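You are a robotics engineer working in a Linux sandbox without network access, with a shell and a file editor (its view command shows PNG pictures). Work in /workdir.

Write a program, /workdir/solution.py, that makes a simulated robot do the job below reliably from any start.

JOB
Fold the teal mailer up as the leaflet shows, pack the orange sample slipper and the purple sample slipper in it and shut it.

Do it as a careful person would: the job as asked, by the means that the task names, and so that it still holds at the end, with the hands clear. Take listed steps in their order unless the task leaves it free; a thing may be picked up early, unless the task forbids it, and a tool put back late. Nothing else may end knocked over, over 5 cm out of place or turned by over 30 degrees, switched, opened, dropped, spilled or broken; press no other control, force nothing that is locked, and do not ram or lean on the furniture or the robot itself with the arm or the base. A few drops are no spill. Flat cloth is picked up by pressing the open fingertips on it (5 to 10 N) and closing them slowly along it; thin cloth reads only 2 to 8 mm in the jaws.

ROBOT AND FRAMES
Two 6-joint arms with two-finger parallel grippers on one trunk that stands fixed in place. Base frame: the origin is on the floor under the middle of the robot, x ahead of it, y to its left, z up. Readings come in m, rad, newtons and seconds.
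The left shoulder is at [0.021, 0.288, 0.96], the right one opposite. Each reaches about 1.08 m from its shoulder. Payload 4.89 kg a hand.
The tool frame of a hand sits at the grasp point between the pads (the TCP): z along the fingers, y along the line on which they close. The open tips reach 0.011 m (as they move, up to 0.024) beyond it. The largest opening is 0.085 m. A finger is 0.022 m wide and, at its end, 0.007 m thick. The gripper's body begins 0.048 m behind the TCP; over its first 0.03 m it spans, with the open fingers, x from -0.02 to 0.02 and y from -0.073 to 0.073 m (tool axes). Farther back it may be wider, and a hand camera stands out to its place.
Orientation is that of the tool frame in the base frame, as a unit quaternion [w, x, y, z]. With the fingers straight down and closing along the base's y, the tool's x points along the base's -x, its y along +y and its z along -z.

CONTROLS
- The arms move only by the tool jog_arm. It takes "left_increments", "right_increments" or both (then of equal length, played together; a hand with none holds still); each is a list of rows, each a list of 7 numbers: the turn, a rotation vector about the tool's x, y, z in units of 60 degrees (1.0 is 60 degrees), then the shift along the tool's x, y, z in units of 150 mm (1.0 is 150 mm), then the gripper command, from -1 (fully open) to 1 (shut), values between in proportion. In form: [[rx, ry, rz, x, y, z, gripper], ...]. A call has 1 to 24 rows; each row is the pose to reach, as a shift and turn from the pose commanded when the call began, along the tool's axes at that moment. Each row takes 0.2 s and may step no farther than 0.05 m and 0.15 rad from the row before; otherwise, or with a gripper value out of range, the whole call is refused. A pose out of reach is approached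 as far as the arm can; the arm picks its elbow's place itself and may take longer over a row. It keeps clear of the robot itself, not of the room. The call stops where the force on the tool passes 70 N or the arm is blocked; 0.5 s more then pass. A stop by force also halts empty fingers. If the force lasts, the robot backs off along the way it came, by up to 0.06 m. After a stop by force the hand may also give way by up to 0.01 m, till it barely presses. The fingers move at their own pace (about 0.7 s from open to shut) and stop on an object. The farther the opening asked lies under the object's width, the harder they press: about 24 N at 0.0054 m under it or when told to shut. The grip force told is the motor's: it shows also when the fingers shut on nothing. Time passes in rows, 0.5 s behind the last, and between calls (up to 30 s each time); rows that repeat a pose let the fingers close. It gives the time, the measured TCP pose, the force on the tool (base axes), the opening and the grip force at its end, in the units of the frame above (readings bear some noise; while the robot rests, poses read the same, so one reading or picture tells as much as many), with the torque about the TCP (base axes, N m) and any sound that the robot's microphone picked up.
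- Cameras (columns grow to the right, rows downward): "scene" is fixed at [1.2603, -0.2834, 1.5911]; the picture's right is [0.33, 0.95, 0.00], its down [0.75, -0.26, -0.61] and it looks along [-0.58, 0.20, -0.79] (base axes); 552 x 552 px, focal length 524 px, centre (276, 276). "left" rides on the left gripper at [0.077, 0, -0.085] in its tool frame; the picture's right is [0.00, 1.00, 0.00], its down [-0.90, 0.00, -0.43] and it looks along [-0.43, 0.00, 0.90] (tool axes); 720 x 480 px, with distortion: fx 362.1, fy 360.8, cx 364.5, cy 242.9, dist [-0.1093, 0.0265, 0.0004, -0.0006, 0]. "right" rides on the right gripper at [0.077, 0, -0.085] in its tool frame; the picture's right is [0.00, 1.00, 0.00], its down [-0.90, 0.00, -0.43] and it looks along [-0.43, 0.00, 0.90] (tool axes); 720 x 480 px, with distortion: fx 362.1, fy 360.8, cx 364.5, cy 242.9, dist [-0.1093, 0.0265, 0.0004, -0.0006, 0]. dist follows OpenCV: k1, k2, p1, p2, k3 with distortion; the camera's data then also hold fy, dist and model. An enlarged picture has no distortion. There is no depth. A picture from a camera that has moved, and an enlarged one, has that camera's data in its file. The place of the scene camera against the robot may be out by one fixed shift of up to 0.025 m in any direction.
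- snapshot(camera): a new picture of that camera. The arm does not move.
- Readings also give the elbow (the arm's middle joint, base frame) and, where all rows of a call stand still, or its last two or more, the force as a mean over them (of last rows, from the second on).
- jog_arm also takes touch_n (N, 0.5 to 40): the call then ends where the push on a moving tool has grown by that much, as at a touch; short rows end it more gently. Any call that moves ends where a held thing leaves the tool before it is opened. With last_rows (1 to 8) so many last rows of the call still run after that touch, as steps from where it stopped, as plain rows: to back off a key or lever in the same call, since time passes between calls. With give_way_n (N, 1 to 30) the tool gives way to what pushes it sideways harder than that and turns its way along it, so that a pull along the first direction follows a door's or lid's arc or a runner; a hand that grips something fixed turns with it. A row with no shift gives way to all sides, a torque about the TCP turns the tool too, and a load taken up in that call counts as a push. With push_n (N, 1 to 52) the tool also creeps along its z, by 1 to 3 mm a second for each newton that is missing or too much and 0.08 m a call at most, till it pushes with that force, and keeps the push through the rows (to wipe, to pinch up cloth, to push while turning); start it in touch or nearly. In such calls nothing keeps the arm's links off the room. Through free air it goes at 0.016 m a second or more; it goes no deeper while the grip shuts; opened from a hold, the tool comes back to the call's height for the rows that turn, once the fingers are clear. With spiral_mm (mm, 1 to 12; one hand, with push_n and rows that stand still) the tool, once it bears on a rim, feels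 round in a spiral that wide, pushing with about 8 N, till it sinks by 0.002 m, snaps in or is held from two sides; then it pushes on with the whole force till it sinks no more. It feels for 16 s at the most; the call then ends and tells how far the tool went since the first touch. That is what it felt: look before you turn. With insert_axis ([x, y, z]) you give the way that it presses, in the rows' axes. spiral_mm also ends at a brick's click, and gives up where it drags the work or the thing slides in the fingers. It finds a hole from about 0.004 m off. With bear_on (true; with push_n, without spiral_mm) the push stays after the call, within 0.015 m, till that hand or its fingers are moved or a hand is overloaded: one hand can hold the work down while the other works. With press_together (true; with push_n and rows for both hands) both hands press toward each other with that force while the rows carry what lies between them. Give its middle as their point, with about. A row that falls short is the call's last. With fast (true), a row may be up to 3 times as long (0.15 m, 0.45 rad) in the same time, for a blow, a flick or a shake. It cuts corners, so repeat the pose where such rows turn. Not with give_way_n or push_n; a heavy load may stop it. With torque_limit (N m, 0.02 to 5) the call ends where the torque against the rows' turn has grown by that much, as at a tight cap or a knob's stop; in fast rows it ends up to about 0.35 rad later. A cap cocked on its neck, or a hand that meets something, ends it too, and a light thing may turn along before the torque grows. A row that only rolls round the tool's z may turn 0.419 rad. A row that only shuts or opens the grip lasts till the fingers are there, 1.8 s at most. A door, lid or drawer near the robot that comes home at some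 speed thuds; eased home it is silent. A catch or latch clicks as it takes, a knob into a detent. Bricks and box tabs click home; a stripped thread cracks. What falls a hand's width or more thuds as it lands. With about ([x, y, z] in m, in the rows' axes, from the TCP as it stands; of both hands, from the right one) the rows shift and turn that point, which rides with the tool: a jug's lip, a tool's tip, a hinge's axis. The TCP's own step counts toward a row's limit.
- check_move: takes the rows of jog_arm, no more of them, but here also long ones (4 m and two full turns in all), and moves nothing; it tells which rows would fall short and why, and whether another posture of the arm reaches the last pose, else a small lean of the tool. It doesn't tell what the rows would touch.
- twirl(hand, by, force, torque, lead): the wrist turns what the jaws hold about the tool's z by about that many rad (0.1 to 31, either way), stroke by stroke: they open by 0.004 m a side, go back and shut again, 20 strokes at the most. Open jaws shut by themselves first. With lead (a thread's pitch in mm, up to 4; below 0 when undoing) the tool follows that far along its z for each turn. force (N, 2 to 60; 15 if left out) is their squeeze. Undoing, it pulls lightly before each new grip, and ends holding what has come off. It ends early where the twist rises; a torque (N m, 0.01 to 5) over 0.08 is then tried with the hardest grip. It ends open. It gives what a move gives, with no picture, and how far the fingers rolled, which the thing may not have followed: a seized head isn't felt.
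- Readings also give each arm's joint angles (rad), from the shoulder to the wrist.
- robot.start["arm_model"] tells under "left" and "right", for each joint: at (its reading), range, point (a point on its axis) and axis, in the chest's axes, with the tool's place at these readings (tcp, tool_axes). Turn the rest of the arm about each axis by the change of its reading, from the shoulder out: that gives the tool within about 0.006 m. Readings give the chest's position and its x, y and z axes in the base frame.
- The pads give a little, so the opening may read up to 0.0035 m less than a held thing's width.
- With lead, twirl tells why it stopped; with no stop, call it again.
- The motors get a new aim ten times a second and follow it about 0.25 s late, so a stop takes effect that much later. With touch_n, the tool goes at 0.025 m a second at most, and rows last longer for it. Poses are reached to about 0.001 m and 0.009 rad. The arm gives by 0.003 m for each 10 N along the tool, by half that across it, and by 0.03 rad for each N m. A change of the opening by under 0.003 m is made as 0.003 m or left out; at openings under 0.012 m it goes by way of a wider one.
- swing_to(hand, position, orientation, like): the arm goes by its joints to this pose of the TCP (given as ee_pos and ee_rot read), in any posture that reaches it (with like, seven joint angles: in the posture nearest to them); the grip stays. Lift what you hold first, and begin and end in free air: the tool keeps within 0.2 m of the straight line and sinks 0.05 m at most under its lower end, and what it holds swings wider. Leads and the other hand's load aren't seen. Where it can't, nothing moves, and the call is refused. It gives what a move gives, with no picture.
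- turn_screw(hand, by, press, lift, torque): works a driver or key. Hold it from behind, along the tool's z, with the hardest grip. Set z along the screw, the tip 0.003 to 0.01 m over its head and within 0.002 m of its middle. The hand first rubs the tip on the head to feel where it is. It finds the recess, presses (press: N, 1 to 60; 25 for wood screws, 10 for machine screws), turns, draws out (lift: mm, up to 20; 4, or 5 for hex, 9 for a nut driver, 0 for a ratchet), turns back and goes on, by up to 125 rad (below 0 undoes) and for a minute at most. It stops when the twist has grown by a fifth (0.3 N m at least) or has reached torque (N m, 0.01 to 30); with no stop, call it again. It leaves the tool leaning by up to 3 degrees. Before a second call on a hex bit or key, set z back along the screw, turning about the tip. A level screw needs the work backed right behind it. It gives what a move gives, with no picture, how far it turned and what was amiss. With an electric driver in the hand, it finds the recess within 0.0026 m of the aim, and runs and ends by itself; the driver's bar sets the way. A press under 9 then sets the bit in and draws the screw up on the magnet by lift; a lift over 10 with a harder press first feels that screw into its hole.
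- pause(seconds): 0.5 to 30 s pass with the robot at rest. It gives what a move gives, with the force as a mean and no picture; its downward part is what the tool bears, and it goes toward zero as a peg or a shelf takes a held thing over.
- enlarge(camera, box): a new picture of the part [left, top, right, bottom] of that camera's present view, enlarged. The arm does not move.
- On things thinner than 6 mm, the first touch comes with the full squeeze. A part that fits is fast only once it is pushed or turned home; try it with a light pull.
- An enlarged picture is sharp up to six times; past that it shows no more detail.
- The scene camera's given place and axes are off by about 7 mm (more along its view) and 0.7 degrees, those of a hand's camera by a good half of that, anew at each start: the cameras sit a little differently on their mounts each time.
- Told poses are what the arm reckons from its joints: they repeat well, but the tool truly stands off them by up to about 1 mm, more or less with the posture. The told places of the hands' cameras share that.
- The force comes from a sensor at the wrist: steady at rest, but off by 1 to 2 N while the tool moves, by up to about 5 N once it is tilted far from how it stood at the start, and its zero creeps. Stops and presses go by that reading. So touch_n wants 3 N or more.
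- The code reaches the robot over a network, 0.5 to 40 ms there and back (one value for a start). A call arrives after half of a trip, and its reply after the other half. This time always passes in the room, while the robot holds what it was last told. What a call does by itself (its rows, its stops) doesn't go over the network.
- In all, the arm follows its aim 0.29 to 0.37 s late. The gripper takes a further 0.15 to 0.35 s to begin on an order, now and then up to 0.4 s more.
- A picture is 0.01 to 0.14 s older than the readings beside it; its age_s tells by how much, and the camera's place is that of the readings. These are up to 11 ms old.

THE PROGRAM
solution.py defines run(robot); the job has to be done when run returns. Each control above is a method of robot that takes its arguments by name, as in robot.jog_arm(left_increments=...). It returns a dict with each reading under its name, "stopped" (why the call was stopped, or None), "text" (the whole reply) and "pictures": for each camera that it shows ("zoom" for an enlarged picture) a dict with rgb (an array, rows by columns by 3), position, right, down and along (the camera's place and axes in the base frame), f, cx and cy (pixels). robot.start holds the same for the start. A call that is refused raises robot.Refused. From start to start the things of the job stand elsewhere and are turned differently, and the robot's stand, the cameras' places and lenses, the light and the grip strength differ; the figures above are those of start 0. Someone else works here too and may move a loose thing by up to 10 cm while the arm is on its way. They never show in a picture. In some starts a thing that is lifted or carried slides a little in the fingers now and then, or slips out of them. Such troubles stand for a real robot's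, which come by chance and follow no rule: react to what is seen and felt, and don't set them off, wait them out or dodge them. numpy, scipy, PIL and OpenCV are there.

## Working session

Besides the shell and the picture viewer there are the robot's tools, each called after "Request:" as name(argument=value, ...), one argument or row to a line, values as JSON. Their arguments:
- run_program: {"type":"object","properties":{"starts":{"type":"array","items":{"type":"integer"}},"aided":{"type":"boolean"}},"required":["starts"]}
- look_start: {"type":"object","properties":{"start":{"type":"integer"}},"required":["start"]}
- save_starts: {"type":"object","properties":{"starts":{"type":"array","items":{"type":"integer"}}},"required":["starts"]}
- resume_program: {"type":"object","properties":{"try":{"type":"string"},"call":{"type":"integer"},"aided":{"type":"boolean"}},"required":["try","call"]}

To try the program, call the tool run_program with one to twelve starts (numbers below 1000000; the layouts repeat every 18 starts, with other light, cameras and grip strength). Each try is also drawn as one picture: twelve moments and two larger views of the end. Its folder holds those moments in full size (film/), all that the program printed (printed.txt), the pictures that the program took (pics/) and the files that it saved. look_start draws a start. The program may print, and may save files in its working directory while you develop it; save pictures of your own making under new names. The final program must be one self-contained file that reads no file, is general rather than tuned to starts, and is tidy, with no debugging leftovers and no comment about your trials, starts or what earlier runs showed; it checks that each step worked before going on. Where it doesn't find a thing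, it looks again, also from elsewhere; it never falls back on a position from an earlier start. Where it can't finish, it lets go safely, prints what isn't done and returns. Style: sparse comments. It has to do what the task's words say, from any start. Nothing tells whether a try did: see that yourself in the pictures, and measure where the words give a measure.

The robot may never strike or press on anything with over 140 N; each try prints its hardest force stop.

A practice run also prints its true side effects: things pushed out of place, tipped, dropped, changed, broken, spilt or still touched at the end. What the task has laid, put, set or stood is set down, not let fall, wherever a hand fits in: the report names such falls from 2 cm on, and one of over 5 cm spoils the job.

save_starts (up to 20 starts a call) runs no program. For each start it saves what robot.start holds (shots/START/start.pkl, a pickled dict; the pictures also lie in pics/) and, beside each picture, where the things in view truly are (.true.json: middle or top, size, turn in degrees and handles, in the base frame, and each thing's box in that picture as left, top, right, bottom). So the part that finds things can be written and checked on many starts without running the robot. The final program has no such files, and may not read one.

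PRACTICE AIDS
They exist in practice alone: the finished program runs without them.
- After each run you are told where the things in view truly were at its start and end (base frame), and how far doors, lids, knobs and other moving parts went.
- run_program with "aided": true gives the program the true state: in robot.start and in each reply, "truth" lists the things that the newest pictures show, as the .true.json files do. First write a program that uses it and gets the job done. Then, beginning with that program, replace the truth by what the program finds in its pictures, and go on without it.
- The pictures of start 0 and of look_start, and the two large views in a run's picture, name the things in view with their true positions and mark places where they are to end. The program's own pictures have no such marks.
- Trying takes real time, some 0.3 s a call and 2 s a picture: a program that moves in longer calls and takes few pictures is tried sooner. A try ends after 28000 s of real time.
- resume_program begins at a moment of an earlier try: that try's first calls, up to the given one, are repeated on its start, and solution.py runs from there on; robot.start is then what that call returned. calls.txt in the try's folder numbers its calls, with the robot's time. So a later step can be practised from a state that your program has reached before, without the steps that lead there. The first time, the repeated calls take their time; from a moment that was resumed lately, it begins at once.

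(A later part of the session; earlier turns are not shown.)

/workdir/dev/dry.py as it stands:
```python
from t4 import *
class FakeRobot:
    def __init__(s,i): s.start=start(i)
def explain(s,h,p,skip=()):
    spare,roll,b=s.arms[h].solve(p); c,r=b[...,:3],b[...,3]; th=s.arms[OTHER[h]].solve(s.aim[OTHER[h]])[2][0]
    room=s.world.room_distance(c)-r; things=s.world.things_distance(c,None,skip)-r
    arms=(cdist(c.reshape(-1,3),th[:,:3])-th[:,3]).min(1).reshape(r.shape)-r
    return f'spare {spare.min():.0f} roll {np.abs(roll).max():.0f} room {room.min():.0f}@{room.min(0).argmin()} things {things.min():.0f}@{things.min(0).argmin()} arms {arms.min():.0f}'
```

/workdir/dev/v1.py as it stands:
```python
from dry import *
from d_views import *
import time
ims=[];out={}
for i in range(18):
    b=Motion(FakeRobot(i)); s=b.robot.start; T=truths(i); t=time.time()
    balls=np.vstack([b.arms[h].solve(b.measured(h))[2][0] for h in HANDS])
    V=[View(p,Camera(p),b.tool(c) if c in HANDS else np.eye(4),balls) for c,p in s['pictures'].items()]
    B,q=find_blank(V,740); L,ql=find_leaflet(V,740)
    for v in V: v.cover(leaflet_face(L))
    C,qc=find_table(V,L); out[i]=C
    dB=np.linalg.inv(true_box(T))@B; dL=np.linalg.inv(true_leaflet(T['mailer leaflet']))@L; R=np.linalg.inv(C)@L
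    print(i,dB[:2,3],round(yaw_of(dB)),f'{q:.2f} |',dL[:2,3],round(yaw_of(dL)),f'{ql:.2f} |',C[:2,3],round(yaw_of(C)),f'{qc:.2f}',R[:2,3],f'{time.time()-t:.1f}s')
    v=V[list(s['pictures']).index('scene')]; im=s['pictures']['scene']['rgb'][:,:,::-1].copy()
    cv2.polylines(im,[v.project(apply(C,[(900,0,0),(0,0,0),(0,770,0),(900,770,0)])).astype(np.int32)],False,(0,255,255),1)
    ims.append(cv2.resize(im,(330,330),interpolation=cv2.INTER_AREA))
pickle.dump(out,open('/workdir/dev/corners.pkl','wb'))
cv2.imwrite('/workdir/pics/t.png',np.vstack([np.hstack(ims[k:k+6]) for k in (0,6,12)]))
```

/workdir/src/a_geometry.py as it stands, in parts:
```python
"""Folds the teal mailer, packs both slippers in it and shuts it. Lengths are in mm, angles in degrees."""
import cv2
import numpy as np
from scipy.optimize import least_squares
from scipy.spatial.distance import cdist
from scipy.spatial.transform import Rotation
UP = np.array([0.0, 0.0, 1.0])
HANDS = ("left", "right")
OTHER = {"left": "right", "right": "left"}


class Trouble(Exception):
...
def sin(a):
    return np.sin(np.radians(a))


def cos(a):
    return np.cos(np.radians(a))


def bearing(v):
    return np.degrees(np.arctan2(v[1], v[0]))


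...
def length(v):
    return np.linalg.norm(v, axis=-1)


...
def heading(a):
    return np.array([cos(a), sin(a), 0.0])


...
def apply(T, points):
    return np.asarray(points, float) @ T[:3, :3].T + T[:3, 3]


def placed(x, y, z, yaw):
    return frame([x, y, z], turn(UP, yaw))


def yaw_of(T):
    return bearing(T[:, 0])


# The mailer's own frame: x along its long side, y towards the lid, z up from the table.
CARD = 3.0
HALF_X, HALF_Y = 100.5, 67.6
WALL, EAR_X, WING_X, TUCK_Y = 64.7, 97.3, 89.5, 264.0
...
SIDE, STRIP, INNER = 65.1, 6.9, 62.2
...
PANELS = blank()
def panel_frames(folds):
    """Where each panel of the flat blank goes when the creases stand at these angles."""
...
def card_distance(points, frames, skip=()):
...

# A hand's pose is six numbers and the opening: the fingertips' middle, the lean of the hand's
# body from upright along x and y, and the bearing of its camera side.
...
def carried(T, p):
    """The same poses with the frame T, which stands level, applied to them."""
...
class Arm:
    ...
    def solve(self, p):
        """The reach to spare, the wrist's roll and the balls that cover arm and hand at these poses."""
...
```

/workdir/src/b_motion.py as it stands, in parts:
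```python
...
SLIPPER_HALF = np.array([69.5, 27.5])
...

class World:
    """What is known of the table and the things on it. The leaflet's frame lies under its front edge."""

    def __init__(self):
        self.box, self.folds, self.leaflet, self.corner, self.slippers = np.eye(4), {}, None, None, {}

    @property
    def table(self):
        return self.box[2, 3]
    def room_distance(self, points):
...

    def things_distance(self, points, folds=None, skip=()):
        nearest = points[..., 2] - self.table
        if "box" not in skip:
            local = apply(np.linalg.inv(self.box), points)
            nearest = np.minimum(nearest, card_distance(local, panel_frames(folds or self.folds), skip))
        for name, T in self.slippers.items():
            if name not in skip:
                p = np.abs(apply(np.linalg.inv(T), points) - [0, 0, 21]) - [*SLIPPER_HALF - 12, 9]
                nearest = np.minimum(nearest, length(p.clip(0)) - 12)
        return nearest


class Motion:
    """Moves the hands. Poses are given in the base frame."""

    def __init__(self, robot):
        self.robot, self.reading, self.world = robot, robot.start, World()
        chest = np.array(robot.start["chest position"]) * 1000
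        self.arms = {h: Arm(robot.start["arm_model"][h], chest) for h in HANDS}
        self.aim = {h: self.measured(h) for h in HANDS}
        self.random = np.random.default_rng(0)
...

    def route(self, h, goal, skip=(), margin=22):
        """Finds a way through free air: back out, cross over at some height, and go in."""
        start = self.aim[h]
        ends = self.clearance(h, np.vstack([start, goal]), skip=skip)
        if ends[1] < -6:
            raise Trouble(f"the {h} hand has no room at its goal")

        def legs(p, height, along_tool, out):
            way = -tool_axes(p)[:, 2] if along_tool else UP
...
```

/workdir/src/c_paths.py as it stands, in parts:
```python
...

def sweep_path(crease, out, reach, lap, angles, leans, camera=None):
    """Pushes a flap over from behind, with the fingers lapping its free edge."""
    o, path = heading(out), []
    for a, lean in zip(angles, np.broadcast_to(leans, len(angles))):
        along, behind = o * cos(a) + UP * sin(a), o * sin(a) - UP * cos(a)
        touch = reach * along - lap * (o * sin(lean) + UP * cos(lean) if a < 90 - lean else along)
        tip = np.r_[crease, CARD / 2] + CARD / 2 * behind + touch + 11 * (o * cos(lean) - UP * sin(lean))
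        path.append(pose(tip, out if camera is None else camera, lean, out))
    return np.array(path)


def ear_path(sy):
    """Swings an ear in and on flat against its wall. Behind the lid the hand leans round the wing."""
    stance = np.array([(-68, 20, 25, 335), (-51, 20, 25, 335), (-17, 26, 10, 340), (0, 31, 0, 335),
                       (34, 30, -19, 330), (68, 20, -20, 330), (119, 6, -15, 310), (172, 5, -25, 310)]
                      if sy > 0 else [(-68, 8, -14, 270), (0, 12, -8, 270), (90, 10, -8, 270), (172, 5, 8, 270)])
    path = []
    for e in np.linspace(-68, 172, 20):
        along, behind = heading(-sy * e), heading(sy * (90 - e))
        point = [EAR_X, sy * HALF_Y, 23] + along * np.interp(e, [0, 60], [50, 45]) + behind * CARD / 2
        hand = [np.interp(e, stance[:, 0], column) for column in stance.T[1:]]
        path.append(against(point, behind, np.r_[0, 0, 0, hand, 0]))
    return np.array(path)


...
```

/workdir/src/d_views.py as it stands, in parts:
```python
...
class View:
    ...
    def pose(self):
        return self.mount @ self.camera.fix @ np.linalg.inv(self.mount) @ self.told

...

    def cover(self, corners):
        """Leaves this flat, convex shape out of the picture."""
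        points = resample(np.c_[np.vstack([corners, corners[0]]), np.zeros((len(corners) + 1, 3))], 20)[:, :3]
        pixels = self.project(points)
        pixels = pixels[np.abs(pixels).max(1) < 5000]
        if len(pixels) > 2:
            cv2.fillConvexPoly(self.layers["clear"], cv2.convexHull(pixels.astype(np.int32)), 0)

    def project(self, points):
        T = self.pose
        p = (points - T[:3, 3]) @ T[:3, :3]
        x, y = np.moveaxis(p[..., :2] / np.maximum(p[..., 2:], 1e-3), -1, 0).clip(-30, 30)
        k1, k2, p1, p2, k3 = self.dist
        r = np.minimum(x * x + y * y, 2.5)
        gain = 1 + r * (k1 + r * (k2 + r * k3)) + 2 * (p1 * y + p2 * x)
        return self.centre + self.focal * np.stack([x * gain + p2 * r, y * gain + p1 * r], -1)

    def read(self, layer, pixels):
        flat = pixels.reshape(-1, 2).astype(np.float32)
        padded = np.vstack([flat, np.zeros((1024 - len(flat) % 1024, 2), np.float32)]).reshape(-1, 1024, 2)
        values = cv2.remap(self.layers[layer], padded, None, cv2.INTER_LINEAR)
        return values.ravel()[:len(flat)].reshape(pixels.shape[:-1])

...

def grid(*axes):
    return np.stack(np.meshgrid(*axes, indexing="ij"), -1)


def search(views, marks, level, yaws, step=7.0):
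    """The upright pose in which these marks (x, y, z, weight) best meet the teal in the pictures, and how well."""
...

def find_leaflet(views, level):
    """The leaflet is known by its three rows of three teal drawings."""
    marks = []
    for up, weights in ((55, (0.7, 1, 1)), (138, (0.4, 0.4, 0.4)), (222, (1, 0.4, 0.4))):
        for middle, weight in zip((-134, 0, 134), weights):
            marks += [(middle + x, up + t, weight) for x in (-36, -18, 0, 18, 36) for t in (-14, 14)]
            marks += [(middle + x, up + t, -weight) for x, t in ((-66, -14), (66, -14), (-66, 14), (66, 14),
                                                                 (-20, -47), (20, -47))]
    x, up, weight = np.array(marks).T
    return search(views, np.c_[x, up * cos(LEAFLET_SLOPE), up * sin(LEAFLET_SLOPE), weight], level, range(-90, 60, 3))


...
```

View /workdir/pics/t.png

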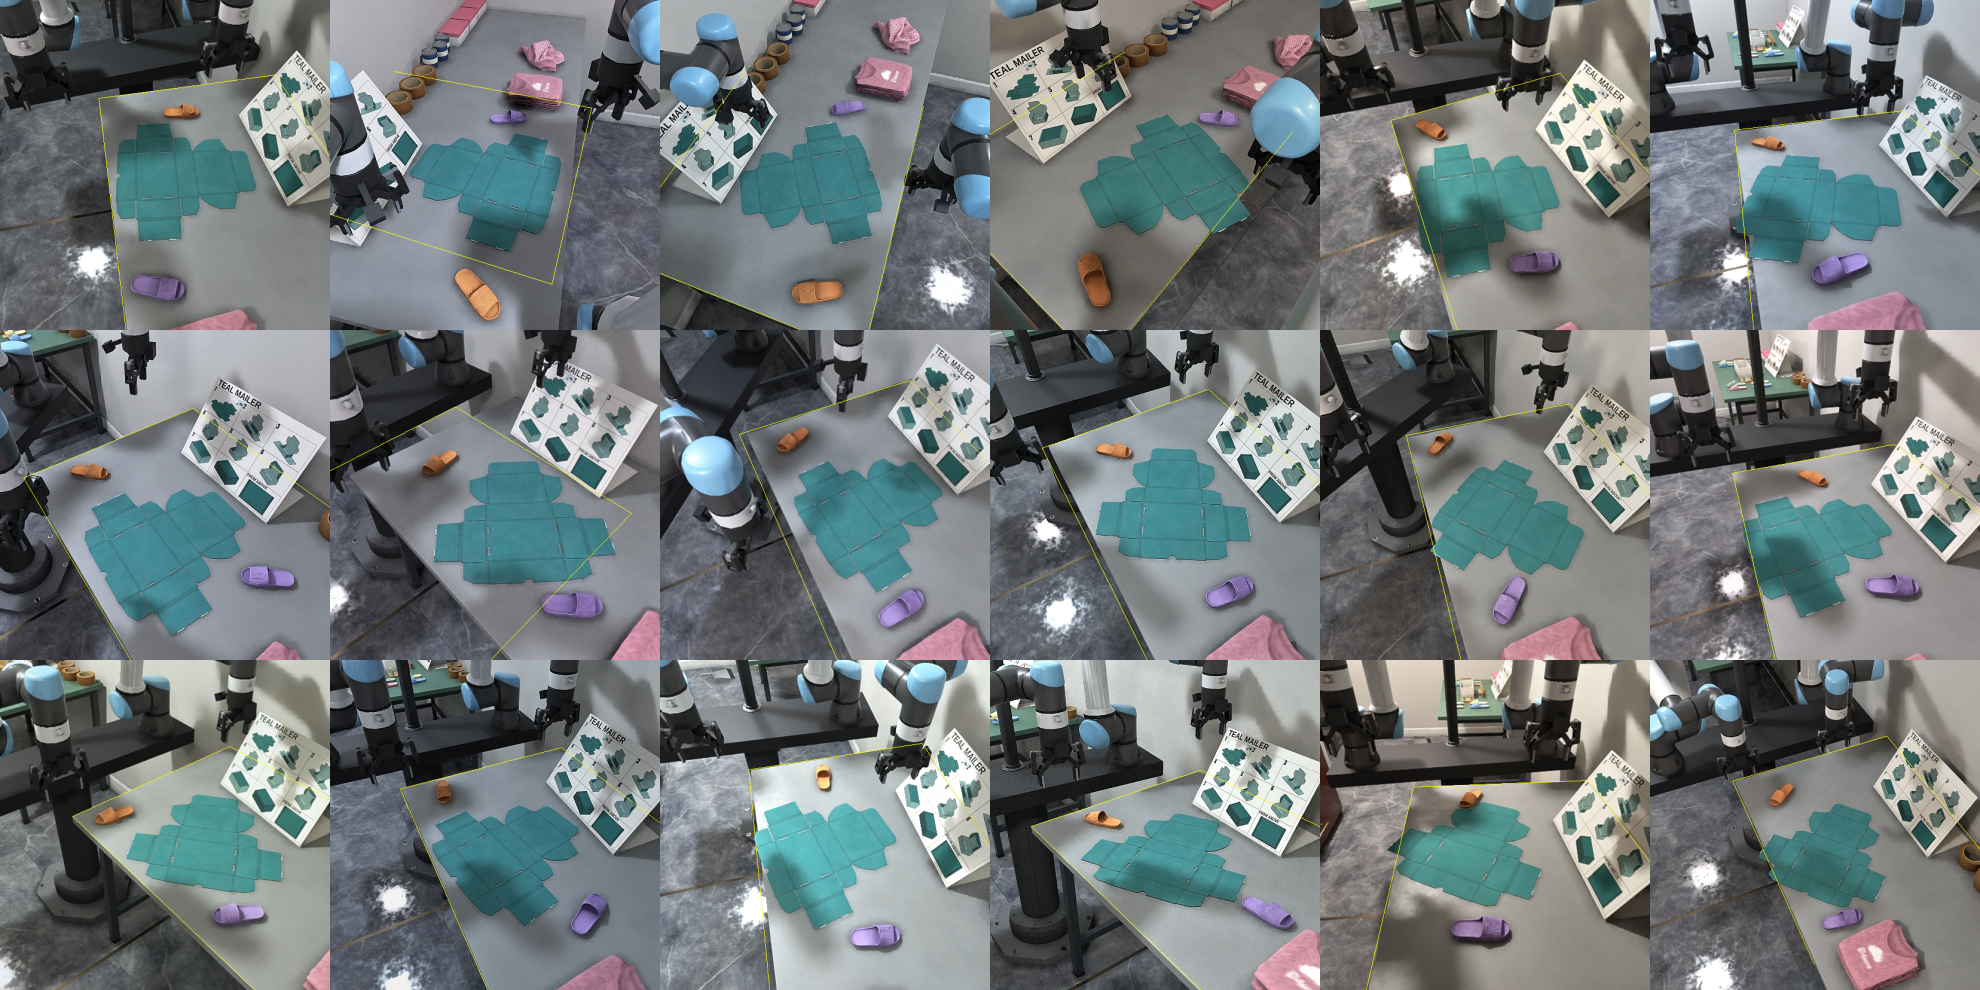

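```bash
cd /workdir && python3 - <<'E'
p='/workdir/src/d_views.py'; s=open(p).read()
a=s.index("    def cover(self"); b=s.index("    def project(self")
s=s[:a]+'''    def without(self, shapes):
        """The same view with these flat, convex shapes left out."""
        view = copy.copy(self)
        view.layers = {**self.layers, "clear": self.layers["clear"].copy()}
        for corners in shapes:
            pixels = self.project(np.linspace(corners, np.roll(corners, 1, 0), 12).reshape(-1, 3))
            pixels = pixels[np.abs(pixels).max(1) < 5000].astype(np.int32)
            if len(pixels) > 2:
                cv2.fillConvexPoly(view.layers["clear"], cv2.convexHull(pixels), 0)
        return view

'''+s[b:]
s=s.replace('''def find_leaflet(views, level):
    """The leaflet is known by its three rows of three teal drawings."""
    marks = []''','''def find_leaflet(views, box):
    """The leaflet is known by its three rows of three teal drawings."""
    rims = [outline[:, None] + 25 * grid((-1, 1), (-1, 1)).reshape(4, 2) for *_, outline in PANELS.values()]
    card = [apply(box, np.c_[rim.reshape(-1, 2), np.zeros(rim.size // 2)]) for rim in rims]
    views, level, marks = [view.without(card) for view in views], box[2, 3], []''')
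open(p,'w').write(s)
p='/workdir/src/a_geometry.py'; s=open(p).read()
s=s.replace("import cv2\n","import copy\n\nimport cv2\n",1).replace("from scipy.optimize import least_squares\n","")
s=s.replace('''# A hand's pose is six''','''def card_outline(folds):
    """Points along the edges of all panels."""
    edges = {name: np.linspace(outline, np.roll(outline, 1, 0), 2, endpoint=False).reshape(-1, 2)
             for name, (*_, outline) in PANELS.items()}
    return np.vstack([apply(T, np.c_[edges[name], np.zeros(len(edges[name]))])
                      for name, T in panel_frames(folds).items()])


# A hand's pose is six''')
s=s.replace('''def yaw_of(T):
    return bearing(T[:, 0])
''','''def yaw_of(T):
    return bearing(T[:, 0])


def grid(*axes):
    return np.stack(np.meshgrid(*axes, indexing="ij"), -1)
''')
s=s.replace('OTHER = {"left": "right", "right": "left"}\n','OTHER = {"left": "right", "right": "left"}\nSIGN = {"left": -1, "right": 1}\n')
open(p,'w').write(s)
p='/workdir/src/d_views.py'; s=open(p).read()
s=s.replace('''def grid(*axes):
    return np.stack(np.meshgrid(*axes, indexing="ij"), -1)


''','')
open(p,'w').write(s)

p='/workdir/src/b_motion.py'; s=open(p).read()
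a=s.index("    def things_distance"); b=s.index("class Motion")
s=s[:a]+'''    def slipper_distance(self, points, skip=()):
        return np.minimum.reduce([np.full(points.shape[:-1], 1e3)] + [
            slipper_gap(T, points) for name, T in self.slippers.items() if name not in skip])

    def things_distance(self, points, folds=None, skip=()):
        nearest = np.minimum(points[..., 2] - self.table, self.slipper_distance(points, skip))
        local = apply(np.linalg.inv(self.box), points)
        near = length(local - [0, 40, 0]) < 400
        if "box" not in skip:
            nearest[near] = np.minimum(nearest[near], card_distance(local[near], panel_frames(folds or self.folds), skip))
        return nearest

    def support(self, points):
        """How far points lie inside the table's free edges."""
        return apply(np.linalg.inv(self.corner), points)[..., :2].min(-1)


'''+s[b:]
s=s.replace('''class World:''','''def slipper_gap(T, points):
    p = np.abs((points - T[:3, 3]) @ T[:3, :3] - [0, 0, 21]) - [*SLIPPER_HALF - 12, 9]
    return length(p.clip(0)) - 12


def gap_between(balls, others):
    balls, others = balls.reshape(-1, 4), others.reshape(-1, 4)
    return (cdist(balls[:, :3], others[:, :3]) - others[:, 3] - balls[:, 3:]).min()


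class World:''')
s=s.replace('''    def route(self, h, goal''','''    def ease(self, h, path, skip=()):
        """Like clearance, but without regard to the mailer and the other arm."""
        spare, roll, balls = self.arms[h].solve(path)
        centres = balls[..., :3]
        room = np.minimum(self.world.room_distance(centres) - 15, self.world.slipper_distance(centres, skip))
        return np.minimum.reduce([(room - balls[..., 3]).min(1), spare - 8, (166 - np.abs(roll)) * 3])

    def route(self, h, goal''')
open(p,'w').write(s)

p='/workdir/src/c_paths.py'; s=open(p).read()
a=s.index("def sweep_path"); b=s.index("def ear_path")
s=s[:a]+'''class Edge:
    """A flap's free edge, where a finger can take it along by friction. It may be slanted to the crease."""

    def __init__(self, crease, out, reach, slant=0):
        self.pivot, self.reach, self.slant = np.r_[crease, 0.0], reach, slant
        self.out, self.normal = heading(out), heading(out + slant)

    def finger(self, angle, reach=None):
        reach = self.reach if reach is None else reach
        tip = self.pivot + reach * (self.out * cos(angle) + UP * sin(angle)) + self.normal * (11 + 1.5 * sin(angle))
        return pose(tip, bearing(self.normal), 0.6 * self.slant * min(angle / 45, 1), bearing(self.out) + 90)

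    def path(self, top):
        return np.array([self.finger(0, self.reach + 9)] + [self.finger(a) for a in np.linspace(0, top, 4)])


def front_edge(sx):
    return Edge((sx * 25, -HALF_Y), 270, WALL)


def back_edge(sx):
    return Edge((sx * 124, HALF_Y), 90, 244.5 - HALF_Y, -sx * 19)


def side_edge(sx):
    return Edge((sx * HALF_X, -12), 90 - 90 * sx, SIDE + STRIP + INNER)


def sweep_path(crease, out, reaches, lap, angles, leans, camera=None):
    """Pushes a flap over from behind, with the fingers lapping its free edge."""
    o, path = heading(out), []
    for a, lean, reach in np.broadcast(angles, leans, reaches):
        along, behind = o * cos(a) + UP * sin(a), o * sin(a) - UP * cos(a)
        touch = reach * along - lap * (o * sin(lean) + UP * cos(lean) if a < 90 - lean else along)
        tip = np.r_[crease, CARD / 2] + CARD / 2 * behind + touch + 11 * (o * cos(lean) - UP * sin(lean))
        path.append(pose(tip, out if camera is None else camera, lean, out))
    return np.array(path)


def front_path(angles):
    return sweep_path((30, -HALF_Y), 270, WALL, np.interp(angles, [10, 25], [6, 13]), angles,
                      np.interp(angles, [65, 125], [20, 10]))


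def back_path(angles):
    """Pushes the lid up by its end, then slides down it to fold the back wall itself."""
    return sweep_path((15, HALF_Y), 90, np.interp(angles, [110, 135], [254.4, 70]), 20, angles,
                      np.interp(angles, [60, 110], [0, 15]))


def upright_path():
    return sweep_path((50, HALF_Y), 90, 254.4, 20, np.arange(60, 98, 6.0), 0, 270)


'''+s[b:]
s+='''

WALL_TOP = pose([-35, -HALF_Y, 67.7], 270, 20, 180)
BACKSTOP = pose([0, 74.1, 35], 180, 38, 90)
LID_TOP = pose([0, -55, 68], 270)


def slipper_grips():
    """Ways to take a slipper, in its own frame with x towards the toe, and how much speaks against each."""
    grips = []
    for lean in range(-60, 61, 10):
        for twist in (0, -20, 20):
            cost = abs(lean) / 10 + abs(twist) / 4
            for camera in (90, 270):
                strap = np.r_[0, 0, 18 + 9 * abs(sin(lean)), 8, lean, camera, 76 if twist else 64]
                grips.append(np.r_[carried(placed(29, 0, 0, twist), strap), cost])
                sole = np.r_[0, 0, 3 + 11 * abs(sin(lean)), lean, 0, camera - 90, 82]
                grips += [np.r_[carried(placed(x, 0, 0, twist), sole), cost + 3 + abs(x) / 25] for x in (-48, -15, 48)]
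    return np.array(grips)[:, :7], np.array(grips)[:, 7]
'''
open(p,'w').write(s)
E
sed -i 's/L,ql=find_leaflet(V,740)/L,ql=find_leaflet(V,B)/; s/    for v in V: v.cover(leaflet_face(L))/    V=[v.without([leaflet_face(L)]) for v in V]/' dev/v1.py; cd dev && python3 v1.py | sed -n '2p;8p;9p;10p'
```

```text
1 [-4.7 -1.9] 1 0.90 | [-2.4  4.4] -1 0.44 | [ 194.3 -262.4] -47 0.17 [380. 528.] 2.3s
7 [-11.  -10.3] -2 0.81 | [ 12.1 -47.2] -4 0.37 | [ 256.7 -219.9] -5 0.12 [376. 516.] 2.3s
8 [2.6 5. ] 0 0.86 | [3.1 7.5] -4 0.55 | [237.6 -85.6] -49 0.12 [360. 560.] 2.2s
9 [-2.   4.7] -1 0.88 | [-2.  -0.5] 0 0.57 | [314.4 -77. ] 3 0.16 [492. 548.] 2.3s
```

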